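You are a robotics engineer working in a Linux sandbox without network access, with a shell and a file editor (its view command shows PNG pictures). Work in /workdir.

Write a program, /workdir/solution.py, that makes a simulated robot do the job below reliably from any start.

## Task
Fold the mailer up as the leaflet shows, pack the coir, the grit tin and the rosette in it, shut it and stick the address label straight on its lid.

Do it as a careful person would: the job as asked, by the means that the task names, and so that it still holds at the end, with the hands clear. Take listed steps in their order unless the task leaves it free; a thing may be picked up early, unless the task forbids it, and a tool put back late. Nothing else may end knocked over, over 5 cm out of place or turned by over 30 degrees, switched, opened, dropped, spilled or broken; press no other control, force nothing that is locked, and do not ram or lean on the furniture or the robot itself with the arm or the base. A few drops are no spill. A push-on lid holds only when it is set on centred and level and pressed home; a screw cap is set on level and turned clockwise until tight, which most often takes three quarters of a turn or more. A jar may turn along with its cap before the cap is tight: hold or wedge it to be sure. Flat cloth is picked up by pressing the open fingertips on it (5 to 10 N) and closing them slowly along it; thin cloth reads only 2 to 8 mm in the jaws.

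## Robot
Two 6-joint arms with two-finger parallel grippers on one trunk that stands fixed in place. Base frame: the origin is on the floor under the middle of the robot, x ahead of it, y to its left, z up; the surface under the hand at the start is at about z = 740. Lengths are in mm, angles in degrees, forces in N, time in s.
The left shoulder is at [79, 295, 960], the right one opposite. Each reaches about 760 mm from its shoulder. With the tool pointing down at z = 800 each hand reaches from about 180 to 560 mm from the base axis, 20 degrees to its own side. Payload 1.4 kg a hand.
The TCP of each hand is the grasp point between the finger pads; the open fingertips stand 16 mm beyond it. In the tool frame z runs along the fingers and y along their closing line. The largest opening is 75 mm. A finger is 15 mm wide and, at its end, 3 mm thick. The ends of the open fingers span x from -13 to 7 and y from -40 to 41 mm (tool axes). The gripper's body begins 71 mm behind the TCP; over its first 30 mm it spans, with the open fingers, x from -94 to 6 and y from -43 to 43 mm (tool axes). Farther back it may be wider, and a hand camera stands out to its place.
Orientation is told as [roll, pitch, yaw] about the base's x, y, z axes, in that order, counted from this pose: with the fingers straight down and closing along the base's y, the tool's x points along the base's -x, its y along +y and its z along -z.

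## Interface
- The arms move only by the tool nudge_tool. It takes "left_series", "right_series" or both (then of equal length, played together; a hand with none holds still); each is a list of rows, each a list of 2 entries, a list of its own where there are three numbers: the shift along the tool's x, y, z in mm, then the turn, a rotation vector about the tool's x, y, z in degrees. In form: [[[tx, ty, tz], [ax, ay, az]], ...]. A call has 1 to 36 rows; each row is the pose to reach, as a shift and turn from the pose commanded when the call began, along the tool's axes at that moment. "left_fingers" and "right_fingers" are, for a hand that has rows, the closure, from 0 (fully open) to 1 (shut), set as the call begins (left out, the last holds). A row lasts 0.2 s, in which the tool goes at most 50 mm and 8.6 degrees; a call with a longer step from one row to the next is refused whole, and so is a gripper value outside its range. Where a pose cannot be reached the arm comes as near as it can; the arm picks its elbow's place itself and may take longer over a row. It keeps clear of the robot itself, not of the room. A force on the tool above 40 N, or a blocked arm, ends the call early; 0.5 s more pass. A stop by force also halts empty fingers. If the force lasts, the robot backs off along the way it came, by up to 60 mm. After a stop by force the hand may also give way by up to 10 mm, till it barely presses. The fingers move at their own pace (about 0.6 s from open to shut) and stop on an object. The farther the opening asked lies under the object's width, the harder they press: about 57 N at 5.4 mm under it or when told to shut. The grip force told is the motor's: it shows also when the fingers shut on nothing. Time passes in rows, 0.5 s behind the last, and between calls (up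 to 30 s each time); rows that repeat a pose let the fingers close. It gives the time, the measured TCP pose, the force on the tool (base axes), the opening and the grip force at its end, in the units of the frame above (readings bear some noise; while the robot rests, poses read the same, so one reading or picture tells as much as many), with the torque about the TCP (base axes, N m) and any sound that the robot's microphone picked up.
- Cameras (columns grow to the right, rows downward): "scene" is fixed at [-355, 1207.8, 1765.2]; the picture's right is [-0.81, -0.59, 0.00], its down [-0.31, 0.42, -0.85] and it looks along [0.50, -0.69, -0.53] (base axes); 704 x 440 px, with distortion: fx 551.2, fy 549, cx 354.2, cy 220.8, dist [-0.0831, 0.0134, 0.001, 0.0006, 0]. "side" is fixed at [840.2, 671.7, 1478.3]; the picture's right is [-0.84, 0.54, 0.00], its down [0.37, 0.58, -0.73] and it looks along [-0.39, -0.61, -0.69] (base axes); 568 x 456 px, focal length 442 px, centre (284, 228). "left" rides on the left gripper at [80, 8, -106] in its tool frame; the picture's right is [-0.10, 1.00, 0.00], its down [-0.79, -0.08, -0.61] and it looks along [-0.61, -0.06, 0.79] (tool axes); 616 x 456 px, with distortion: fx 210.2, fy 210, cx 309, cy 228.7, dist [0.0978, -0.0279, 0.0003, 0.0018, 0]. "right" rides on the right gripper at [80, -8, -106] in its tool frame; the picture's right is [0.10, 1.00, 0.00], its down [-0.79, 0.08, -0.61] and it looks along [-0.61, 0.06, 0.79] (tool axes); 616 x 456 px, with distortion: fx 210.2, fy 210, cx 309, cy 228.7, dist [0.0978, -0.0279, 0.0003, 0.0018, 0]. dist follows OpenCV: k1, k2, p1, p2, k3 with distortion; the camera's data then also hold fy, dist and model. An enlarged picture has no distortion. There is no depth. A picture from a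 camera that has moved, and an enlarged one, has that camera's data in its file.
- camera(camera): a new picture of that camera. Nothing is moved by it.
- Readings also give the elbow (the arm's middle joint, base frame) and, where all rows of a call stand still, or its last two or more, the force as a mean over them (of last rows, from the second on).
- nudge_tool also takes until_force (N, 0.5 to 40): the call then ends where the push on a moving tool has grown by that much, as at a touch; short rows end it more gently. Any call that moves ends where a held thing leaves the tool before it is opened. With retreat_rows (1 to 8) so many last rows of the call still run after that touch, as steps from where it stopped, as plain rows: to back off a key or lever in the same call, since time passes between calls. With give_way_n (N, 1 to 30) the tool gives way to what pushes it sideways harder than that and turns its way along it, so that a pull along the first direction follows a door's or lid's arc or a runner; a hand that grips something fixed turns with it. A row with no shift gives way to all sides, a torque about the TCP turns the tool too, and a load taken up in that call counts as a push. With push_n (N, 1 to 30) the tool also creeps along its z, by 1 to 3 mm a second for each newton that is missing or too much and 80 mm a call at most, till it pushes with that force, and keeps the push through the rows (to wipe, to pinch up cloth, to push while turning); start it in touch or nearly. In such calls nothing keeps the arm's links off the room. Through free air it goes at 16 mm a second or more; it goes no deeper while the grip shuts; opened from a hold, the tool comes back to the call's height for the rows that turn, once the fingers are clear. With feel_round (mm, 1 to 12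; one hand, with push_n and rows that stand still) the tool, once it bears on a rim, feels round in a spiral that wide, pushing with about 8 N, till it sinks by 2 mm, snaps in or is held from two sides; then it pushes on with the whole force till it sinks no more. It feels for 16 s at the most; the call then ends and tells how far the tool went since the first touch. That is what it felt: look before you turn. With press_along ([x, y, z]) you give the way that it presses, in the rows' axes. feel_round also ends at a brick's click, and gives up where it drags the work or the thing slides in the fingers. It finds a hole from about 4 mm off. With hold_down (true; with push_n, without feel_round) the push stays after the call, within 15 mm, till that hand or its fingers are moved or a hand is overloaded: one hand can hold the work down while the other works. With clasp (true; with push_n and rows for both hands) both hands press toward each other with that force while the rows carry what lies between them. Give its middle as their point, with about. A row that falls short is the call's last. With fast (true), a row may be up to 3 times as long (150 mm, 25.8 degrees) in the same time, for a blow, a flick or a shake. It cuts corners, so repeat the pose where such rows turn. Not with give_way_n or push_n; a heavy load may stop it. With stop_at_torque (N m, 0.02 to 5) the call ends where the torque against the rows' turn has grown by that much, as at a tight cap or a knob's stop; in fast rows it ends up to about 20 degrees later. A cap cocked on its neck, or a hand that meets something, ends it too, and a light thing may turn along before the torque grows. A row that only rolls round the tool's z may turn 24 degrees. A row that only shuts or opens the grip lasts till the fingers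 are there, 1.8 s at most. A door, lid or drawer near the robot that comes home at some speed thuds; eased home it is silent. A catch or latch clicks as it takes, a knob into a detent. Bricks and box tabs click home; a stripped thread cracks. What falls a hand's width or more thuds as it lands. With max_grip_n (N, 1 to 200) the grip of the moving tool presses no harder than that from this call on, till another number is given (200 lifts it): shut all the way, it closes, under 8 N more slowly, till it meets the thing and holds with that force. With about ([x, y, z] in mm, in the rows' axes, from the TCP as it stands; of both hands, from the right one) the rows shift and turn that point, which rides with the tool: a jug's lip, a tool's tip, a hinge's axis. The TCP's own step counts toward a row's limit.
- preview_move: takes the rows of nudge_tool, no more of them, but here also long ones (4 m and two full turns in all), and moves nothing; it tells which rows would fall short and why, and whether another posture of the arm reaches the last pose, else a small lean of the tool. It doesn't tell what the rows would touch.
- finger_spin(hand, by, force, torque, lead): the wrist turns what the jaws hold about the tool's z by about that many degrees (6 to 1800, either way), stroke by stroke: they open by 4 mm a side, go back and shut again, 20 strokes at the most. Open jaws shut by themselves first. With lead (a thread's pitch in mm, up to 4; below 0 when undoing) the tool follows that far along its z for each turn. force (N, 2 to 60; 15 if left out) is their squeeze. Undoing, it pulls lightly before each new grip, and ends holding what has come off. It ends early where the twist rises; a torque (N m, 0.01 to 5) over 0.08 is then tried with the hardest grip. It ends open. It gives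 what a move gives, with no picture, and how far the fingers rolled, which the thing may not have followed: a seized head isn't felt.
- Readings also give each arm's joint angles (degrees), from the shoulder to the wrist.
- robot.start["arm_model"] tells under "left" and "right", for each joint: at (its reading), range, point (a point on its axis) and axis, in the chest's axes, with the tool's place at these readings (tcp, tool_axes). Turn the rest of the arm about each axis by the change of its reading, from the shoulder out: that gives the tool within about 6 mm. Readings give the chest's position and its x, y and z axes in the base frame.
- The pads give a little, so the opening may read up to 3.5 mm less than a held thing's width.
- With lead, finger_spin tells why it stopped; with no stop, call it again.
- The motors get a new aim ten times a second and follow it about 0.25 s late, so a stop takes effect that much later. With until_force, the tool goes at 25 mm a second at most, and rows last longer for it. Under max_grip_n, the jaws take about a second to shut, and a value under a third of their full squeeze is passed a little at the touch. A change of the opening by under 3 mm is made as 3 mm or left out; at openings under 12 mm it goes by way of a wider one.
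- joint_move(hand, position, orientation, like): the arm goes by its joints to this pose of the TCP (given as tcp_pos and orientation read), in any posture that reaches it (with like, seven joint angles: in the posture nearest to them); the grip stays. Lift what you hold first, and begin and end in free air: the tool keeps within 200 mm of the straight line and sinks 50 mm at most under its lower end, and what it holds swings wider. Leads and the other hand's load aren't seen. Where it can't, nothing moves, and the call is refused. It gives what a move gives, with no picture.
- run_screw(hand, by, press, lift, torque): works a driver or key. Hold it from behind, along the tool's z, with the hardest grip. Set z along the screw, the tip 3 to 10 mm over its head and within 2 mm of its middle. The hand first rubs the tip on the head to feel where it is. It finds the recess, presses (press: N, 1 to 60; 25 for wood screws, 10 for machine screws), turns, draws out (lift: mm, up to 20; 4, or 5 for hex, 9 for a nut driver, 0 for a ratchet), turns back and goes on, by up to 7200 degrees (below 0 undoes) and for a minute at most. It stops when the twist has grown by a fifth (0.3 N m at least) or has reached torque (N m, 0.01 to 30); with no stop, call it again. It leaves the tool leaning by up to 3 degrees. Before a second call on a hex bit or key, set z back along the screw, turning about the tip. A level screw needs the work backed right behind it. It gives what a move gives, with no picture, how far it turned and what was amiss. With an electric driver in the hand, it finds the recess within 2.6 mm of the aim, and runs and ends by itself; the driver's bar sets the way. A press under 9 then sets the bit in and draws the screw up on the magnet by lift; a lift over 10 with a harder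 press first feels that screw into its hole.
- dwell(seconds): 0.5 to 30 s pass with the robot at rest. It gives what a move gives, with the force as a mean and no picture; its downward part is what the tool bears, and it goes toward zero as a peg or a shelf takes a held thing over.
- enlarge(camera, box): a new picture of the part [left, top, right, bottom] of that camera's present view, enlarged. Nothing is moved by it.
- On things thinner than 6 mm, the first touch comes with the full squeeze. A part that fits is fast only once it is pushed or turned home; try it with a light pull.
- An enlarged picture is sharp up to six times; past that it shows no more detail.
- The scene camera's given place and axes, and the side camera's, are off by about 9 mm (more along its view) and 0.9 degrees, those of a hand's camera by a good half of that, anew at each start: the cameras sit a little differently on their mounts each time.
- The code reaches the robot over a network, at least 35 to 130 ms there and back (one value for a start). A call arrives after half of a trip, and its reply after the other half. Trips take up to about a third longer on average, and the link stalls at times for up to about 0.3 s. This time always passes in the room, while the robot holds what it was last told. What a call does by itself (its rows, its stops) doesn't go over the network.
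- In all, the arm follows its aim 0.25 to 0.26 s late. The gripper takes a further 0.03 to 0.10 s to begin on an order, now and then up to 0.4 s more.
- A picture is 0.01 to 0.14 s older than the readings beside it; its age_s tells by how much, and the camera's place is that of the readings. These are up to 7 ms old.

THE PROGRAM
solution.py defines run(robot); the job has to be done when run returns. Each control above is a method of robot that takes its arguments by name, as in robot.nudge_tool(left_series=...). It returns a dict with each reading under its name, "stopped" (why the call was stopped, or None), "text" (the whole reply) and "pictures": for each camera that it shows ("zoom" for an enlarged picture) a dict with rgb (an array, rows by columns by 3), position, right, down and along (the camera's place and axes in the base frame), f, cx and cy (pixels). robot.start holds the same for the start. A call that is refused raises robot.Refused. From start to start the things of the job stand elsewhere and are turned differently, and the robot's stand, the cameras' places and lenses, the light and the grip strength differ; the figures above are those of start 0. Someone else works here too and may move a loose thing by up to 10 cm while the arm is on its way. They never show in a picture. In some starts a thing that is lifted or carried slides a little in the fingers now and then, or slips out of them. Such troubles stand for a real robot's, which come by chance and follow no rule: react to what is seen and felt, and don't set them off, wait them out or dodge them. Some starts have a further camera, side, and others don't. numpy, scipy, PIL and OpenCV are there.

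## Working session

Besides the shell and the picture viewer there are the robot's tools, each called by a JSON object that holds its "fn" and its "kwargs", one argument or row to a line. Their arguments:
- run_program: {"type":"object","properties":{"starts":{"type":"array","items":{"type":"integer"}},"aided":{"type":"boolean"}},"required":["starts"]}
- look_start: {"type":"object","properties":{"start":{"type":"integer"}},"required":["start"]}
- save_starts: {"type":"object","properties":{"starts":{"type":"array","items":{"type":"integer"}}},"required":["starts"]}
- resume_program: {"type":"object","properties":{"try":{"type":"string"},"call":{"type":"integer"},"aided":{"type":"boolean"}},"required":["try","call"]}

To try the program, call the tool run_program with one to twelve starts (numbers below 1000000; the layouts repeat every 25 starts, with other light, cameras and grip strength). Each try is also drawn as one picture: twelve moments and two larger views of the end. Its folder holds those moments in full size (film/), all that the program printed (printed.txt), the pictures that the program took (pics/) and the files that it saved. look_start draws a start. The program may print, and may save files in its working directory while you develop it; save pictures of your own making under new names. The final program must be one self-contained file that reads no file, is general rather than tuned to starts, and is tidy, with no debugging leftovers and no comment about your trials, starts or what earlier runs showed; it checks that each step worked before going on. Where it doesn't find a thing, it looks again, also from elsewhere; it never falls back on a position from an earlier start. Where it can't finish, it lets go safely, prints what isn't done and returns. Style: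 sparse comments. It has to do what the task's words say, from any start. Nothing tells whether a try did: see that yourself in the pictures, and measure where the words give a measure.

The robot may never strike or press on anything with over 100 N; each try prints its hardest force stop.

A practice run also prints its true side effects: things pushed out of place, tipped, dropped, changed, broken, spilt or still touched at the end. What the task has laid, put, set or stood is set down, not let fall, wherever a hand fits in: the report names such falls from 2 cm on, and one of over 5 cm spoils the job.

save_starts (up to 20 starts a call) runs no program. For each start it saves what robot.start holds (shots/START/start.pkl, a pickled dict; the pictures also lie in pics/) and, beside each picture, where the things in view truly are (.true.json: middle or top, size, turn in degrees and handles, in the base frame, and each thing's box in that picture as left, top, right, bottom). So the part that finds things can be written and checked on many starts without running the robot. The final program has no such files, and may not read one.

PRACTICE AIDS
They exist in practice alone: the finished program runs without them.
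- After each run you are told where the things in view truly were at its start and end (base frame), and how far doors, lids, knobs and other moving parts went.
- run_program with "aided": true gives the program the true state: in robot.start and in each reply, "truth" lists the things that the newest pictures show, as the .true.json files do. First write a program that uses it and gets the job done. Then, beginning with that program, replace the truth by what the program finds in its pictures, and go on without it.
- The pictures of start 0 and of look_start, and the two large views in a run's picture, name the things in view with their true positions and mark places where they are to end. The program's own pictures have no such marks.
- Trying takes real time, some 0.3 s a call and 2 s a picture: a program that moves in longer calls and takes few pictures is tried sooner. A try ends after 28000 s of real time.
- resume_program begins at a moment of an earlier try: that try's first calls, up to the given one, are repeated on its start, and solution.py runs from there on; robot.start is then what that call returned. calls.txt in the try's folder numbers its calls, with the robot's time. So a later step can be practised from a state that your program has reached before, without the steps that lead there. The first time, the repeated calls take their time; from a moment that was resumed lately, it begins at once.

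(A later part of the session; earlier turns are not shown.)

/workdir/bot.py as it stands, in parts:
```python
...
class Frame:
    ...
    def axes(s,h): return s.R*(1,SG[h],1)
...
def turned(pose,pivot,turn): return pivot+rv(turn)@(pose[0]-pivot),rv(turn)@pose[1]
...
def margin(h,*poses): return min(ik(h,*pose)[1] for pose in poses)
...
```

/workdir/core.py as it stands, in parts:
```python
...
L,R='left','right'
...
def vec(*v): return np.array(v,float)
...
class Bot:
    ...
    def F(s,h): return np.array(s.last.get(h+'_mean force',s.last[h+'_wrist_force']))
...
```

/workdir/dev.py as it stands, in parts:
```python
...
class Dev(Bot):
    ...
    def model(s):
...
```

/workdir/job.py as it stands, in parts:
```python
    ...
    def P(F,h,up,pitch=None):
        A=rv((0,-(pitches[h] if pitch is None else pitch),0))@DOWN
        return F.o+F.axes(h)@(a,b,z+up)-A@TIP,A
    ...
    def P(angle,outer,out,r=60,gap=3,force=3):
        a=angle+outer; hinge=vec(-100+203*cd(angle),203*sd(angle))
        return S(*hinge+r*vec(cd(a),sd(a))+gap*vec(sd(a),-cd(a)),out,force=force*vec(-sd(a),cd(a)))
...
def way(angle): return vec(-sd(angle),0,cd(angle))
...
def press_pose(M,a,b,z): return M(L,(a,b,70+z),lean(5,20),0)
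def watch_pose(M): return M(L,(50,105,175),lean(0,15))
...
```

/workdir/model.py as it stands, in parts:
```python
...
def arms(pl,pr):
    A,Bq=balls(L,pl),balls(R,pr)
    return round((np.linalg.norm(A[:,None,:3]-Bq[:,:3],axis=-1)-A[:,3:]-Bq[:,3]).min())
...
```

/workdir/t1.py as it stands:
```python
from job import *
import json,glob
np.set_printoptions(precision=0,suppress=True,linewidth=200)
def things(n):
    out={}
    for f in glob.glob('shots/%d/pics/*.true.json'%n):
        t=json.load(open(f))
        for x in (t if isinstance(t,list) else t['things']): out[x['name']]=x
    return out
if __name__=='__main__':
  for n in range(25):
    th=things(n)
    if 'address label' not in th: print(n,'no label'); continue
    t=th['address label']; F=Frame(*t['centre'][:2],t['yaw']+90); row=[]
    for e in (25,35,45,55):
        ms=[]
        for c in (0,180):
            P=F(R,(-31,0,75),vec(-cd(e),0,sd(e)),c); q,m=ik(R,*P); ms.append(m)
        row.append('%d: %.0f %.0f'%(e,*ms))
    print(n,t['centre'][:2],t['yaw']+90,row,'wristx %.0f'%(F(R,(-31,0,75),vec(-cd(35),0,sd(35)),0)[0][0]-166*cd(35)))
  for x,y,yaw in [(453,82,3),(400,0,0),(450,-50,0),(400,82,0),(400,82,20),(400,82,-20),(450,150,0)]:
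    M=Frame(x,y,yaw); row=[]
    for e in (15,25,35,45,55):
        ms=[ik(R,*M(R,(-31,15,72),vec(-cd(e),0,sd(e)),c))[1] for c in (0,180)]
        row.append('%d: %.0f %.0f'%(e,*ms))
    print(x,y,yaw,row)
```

```bash
cd /workdir && sed -n 366,375p job.py | cut -c1-150; cat model.py; cat > t14.py <<'E'
from job import *
import t1,model
def label_pose(F,grip,tilt,z,back=0,a=0,roll=0):
    slew,side,corner=grip; end=way(90-tilt); up=end*cd(slew)+(0,sd(slew),0); bend=vec(a-15.3,39*corner,z)
    pose=F(R,bend+end*16+up*back,up,np.cross(way(-tilt),up)*side)
    return turned(pose,F.o+F.axes(R)@(bend*(1,.45,1)),-roll*corner*F.R[:,0])
for name,G in (('+1 +1',[(u,1,1) for u in range(-30,46,5)]),('-1 +1',[(u,-1,1) for u in range(0,46,5)]),('+1 -1',[(-u,1,-1) for u in range(0,46,5)]),('-1 -1',[(-u,-1,-1) for u in range(-30,46,5)])):
  out=[]
  for n in range(25):
    t=t1.things(n)['address label']; F=Frame(*t['centre'][:2],t['yaw']+90); tilt=24
    m=lambda g: margin(R,*[label_pose(F,g,*v) for v in [(tilt+4,72,26),(tilt,75),(tilt,90,0,0,6),(tilt,135,0)]])
    g=max(G,key=lambda g:min(6,m(g))-abs(g[0])/12); out.append('%d:%d/%.0f'%(n,g[0],m(g)))
  print(name,*out)
for g in [(0,1,1),(20,1,1),(35,1,1),(-20,1,1),(0,-1,1),(20,-1,1),(0,-1,-1),(-15,-1,-1)]:
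    out=[]
    for x,y in ((410,0),(410,-50),(440,-50)):
        best=[]
        for yaw in range(-48,49,4):
            M=Frame(x,y,yaw); P=[label_pose(M,g,24,70+z,back,0,roll) for z,back,roll in ((60,0,-8),(30,0,-8),(2,0,0),(2,40,0))]; m=margin(R,*P)
            a=min(model.arms(pl,P[2]) for pl in (press_pose(M,30,-33*g[2],3),press_pose(M,8,-33*g[2],3),watch_pose(M)))
            if m>4: best.append((yaw,round(m),round(a)))
        out.append(best[:1]+best[-1:])
    print(g,*out)
E
python3 t14.py
```

```text
    "Lays the label's far end on the lid, pins it and draws the fingers off the near end."
    grip=B.grip; b=-33*grip[1]; M=review(B,L,0)
    B.travel({R:stick_pose(M,grip,75)},step=20); B.go({R:stick_pose(M,grip,55)},rest=1); B.settle(R)
    B.travel({L:watch_pose(M)}); B.keep_label(L,'a2'); B.pic(R,'a3')
    B.go({R:[stick_pose(M,grip,z) for z in (36,28,20,11,2)]},step=4,rest=2); B.keep_label(L,'a4')
    B.travel({L:press_pose(M,32,0,50)}); dab(B,M,32,0); dab(B,M,32,b); B.go({L:[press_pose(M,20,b,12),press_pose(M,8,b,8)]},rest=1); B.hold(L,15)
    B.jaws(R,12); B.go({R:stick_pose(M,grip,2,40)},step=5,rest=1); B.unhold(L,25*UP); B.go({R:stick_pose(M,grip,65,50)}); B.travel({R:lookout(M,R)})
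    B.pic(R,'a5')
def dab(B,M,a,b):
    B.go({L:[lifted(B.cmd[L],max(0,TABLE+85-B.tip(L)[2])),press_pose(M,a,b,15),press_pose(M,a,b,3)]},step=15); B.shift({L:[0*UP]*5},push_n=12,along=-U
from core import *
from scipy.spatial import ConvexHull
# flat outlines (a,b) for the left half; name: parent, hinge point, hinge axis, polygon
def sym(P): return P+[(a,-b) for a,b in P[::-1]]
PARTS={
 'base':(None,None,None,sym([(-64,103),(64,103)])),
 'front':('base',(-64,0),(0,1,0),sym([(-133.5,100),(-64,100)])),
 'back':('base',(64,0),(0,-1,0),sym([(64,100),(133,100)])),
 'lid':('back',(133,0),(0,-1,0),sym([(133,93),(258,93)])),
 'tuck':('lid',(258,0),(0,-1,0),sym([(258,87),(300,87),(312,83),(318,75),(320,64)]))}
for s,k in ((1,'L'),(-1,'R')):
    m=lambda P:[(a,s*b) for a,b in P]
    PARTS.update({
    'fe'+k:('front',(0,s*100),(s,0,0),m([(-67,100),(-67,157),(-71,161),(-116,161),(-128.5,136),(-131,100)])),
    'be'+k:('back',(0,s*100),(s,0,0),m([(67,100),(67,157),(71,161),(116,161),(128.5,136),(131,100)])),
    'wing'+k:('lid',(0,s*93),(s,0,0),m([(136,93),(136,100),(143,118),(160,137),(188,154),(230,154),(251,93)])),
    'outer'+k:('base',(0,s*103),(s,0,0),m([(-67,103),(67,103),(67,172),(-67,172)])),
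    'top'+k:('outer'+k,(0,s*172),(s,0,0),m([(-63,172),(63,172),(63,179),(-63,179)])),
    'inner'+k:('top'+k,(0,s*179),(s,0,0),m([(-62,179),(62,179),(58.5,247),(-58.5,247)]))})
def place(name,A):
    par,p,ax,_=PARTS[name]
    if par is None: return np.eye(3),vec(0,0,1.5)
    Rp,tp=place(par,A); Rk=rv(vec(*ax)*A.get(name,A.get(name[:-1],0))); p=vec(*p,0)
    return Rp@Rk,tp+Rp@(p-Rk@p)
_g={}
def grid(name):
    if name not in _g:
        P=np.array(PARTS[name][3],np.float32); lo,hi=P.min(0),P.max(0)
        G=[(a,b) for a in np.arange(lo[0],hi[0],4) for b in np.arange(lo[1],hi[1],4) if cv2.pointPolygonTest(P,(float(a),float(b)),False)>0]
        for u,v in zip(P,np.roll(P,1,0)): G+=list(np.linspace(u,v,int(np.linalg.norm(u-v)/2)+2))
        _g[name]=np.c_[np.array(G),np.zeros(len(G))]
    return _g[name]
def cloud(name,A): Rk,t=place(name,A); return grid(name)@Rk.T+t
def box(x,y,z): return np.array([(a,b,c) for a in x for b in y for c in z],float)
def pieces(w):
    y=w/2; out={}
    for s,k in ((1,'+'),(-1,'-')):
        a=[(7,0,16),(7,2.5,16),(-5,0,16),(-5,2.5,16),(7,0,-10),(7,7.5,-10),(-26,0,-10),(-26,7.5,-10)]
        b=[(7,0,-10),(7,7.5,-10),(-26,0,-10),(-26,7.5,-10),(7,0,-52),(7,24,-52),(-52,16,-33),(-52,0,-33),(-72,0,-52),(-72,24,-52)]
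        out['tip'+k]=(np.array(a,float)+(0,y,0))*(1,s,1); out['fin'+k]=(np.array(b,float)+(0,y,0))*(1,s,1)
        out['root'+k]=(box((-98,7),(0,24),(-62,-52))+(0,y,0))*(1,s,1)
    out['body']=box((-97,5),(-42,42),(-87,-62)); out['cam']=box((70,100),(-23,23),(-125,-95)); out['stalk']=box((-14,85),(-8,8),(-150,-120))
    out['neck']=box((-74,-14),(-30,30),(-200,-87)); out['motor']=box((-110,-14),(-30,30),(-200,-140))
    return out
_h={}
def clear(pose,w,A,M,names=None,lim=12):
    if w not in _h: _h[w]={k:ConvexHull(P).equations for k,P in pieces(w).items()}
    p,T=pose; res=[]
    for n in names or PARTS:
        X=(cloud(n,A)@M.R.T+M.o-p)@T
        d={k:(X@E[:,:3].T+E[:,3]).max(1).min()-1.5 for k,E in _h[w].items()}
        res+=[(v,n,k) for k,v in d.items() if v<lim]
    return sorted(res)
def report(tag,h,pose,w,A,M,lim=12):
    q,m=ik(h,*pose); X=np.concatenate(list(pieces(w).values()))@pose[1].T+pose[0]; Y=(X-M.o)@M.axes(h)
    low=X[X[:,2]<850]; l75=Y[Y[:,2]<80]
    seen=set(); c=['ARM/%s %.0f'%(n,v) for v,n in wrist(h,pose,A,M) if v<lim+8][:1]
    for v,n,k in clear(pose,w,A,M,lim=lim):
        if (n,k[:3]) not in seen: seen.add((n,k[:3])); c.append('%s/%s %.0f'%(n,k,v))
    print(tag,'m%.0f'%m,q.round().astype(int),'z%.0f x%.0f b%.0f'%(Y[:,2].min(),low[:,0].min() if len(low) else 999,l75[:,1].max() if len(l75) else 0),' '.join(c))
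_s={}
def skin(w):
    if w not in _s:
        out={}
        for k,P in pieces(w).items():
            H=ConvexHull(P); G=[]
            for a,b,c in P[H.simplices]:
                n=int(max(np.linalg.norm(b-a),np.linalg.norm(c-a))/9)+1
                G+=[a+(b-a)*i/n+(c-a)*j/n for i in range(n+1) for j in range(n+1-i)]
            out[k]=np.unique(np.round(G),axis=0)
        _s[w]=(np.concatenate(list(out.values())),np.concatenate([[k]*len(v) for k,v in out.items()]))
    return _s[w]
def gap(pa,wa,pb,wb):
    from scipy.spatial import cKDTree
    (A,na),(Bq,nb)=skin(wa),skin(wb)
    d,j=cKDTree(Bq@pb[1].T+pb[0]).query(A@pa[1].T+pa[0]); i=d.argmin()
    return round(d[i]),str(na[i]),str(nb[j[i]])
def balls(h,pose):
    v=[28,-48,-26,54,-4,52,42,-89,44]
    q,m=ik(h,*pose); P,A,T=fk(h,q); x4=A[4]*SG[h]; z4=unit(P[3]-P[4]); p=pose[0]; S=[]
    def cap(a,b,rad,n): S.extend(np.r_[a+(b-a)*t,rad] for t in np.linspace(0,1,n))
    cap(P[2],P[3],v[0],10); cap(P[3],P[3]+x4*v[1]-z4*v[2],v[3],3); cap(P[4]+x4*v[4],P[4]+x4*v[5],v[6],4); cap(p+T@(-44,0,-166),p+T@(-44,0,v[7]),v[8],4)
    return np.array(S)
def arms(pl,pr):
    A,Bq=balls(L,pl),balls(R,pr)
    return round((np.linalg.norm(A[:,None,:3]-Bq[:,:3],axis=-1)-A[:,3:]-Bq[:,3]).min())
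def wrist(h,pose,A,M,names=('lid','tuck','wingL','wingR')):
    S=balls(h,pose)[:17]; out=[]
    for n in names:
        X=cloud(n,A)@M.R.T+M.o
        out.append(((np.linalg.norm(X[:,None]-S[:,:3],axis=-1)-S[:,3]+6).min(),n))
    return sorted(out)
def hands(pl,wl,pr,wr):
    "gap between one hand's skin and the other's skin or arm"
    wl,wr=(10*round(w/10) for w in (wl,wr)); g=gap(pl,wl,pr,wr); out=g[0],g[1]+'/'+g[2]
    for h,p,w,q in ((R,pl,wl,pr),(L,pr,wr,pl)):
        X=skin(w)[0][::2]@p[1].T+p[0]; S=balls(h,q)[:17]; d=np.linalg.norm(X[:,None]-S[:,:3],axis=-1)-S[:,3]+6; i,j=np.unravel_index(d.argmin(),d.shape)
        out=min(out,(round(d.min()),'%s/%sarm%d'%(skin(w)[1][::2][i],h[0],j)))
    return out
+1 +1 0:0/8 1:0/23 2:15/7 3:0/23 4:0/15 5:20/9 6:20/7 7:-15/5 8:0/14 9:10/7 10:0/11 11:10/8 12:0/25 13:0/24 14:0/19 15:25/7 16:0/29 17:40/11 18:0/24 19:-15/5 20:0/11 21:0/8 22:35/7 23:15/10 24:0/31
-1 +1 0:0/21 1:40/-16 2:20/-12 3:0/-3 4:0/-2 5:30/-1 6:40/7 7:0/10 8:5/6 9:20/-4 10:5/-6 11:15/-10 12:0/1 13:0/12 14:5/9 15:30/-11 16:0/-19 17:0/0 18:45/-19 19:0/12 20:0/25 21:10/-3 22:0/-7 23:35/9 24:0/4
+1 -1 0:0/6 1:0/22 2:-30/-16 3:0/8 4:0/0 5:-20/-1 6:-10/6 7:0/8 8:0/6 9:-30/-4 10:0/-3 11:-35/-10 12:0/10 13:0/14 14:0/7 15:-15/-8 16:0/21 17:-5/-2 18:0/7 19:0/6 20:0/5 21:-45/-7 22:-5/-4 23:-15/7 24:0/16
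-1 -1 0:0/36 1:-15/-19 2:-25/8 3:-45/2 4:-40/6 5:-5/6 6:0/14 7:0/24 8:0/8 9:-20/7 10:-40/8 11:-30/8 12:-45/8 13:0/9 14:-15/6 15:-10/6 16:-5/-5 17:0/14 18:5/-17 19:0/26 20:0/40 21:-35/10 22:0/10 23:0/12 24:10/7
(0, 1, 1) [(12, 7, 76), (48, 22, 76)] [(4, 4, 76), (48, 21, 76)] [(4, 7, 76), (48, 28, 76)]
(20, 1, 1) [(20, 6, 76), (48, 32, 76)] [(20, 6, 76), (48, 26, 76)] [(16, 8, 76), (48, 26, 76)]
(35, 1, 1) [(20, 8, 76), (48, 17, 76)] [(16, 5, 76), (48, 13, 76)] [(12, 6, 76), (48, 13, 76)]
(-20, 1, 1) [(24, 8, 76), (48, 10, 76)] [(20, 9, 76), (48, 5, 76)] [(16, 7, 76), (48, 11, 76)]
(0, -1, 1) [(-32, 10, -1), (48, 12, 76)] [(-40, 5, -62), (48, 8, 76)] [(-40, 9, -56), (48, 15, 76)]
(20, -1, 1) [(-48, 17, 2), (48, 10, 76)] [(-48, 17, -20), (44, 6, 76)] [(-48, 18, -17), (44, 5, 76)]
(0, -1, -1) [(-24, 6, 27), (48, 11, 80)] [(-32, 6, -46), (40, 6, 80)] [(-32, 6, -41), (48, 7, 80)]
(-15, -1, -1) [(-8, 9, 63), (48, 19, 82)] [(-12, 17, 32), (48, 7, 82)] [(-16, 7, -31), (48, 9, 82)]
```

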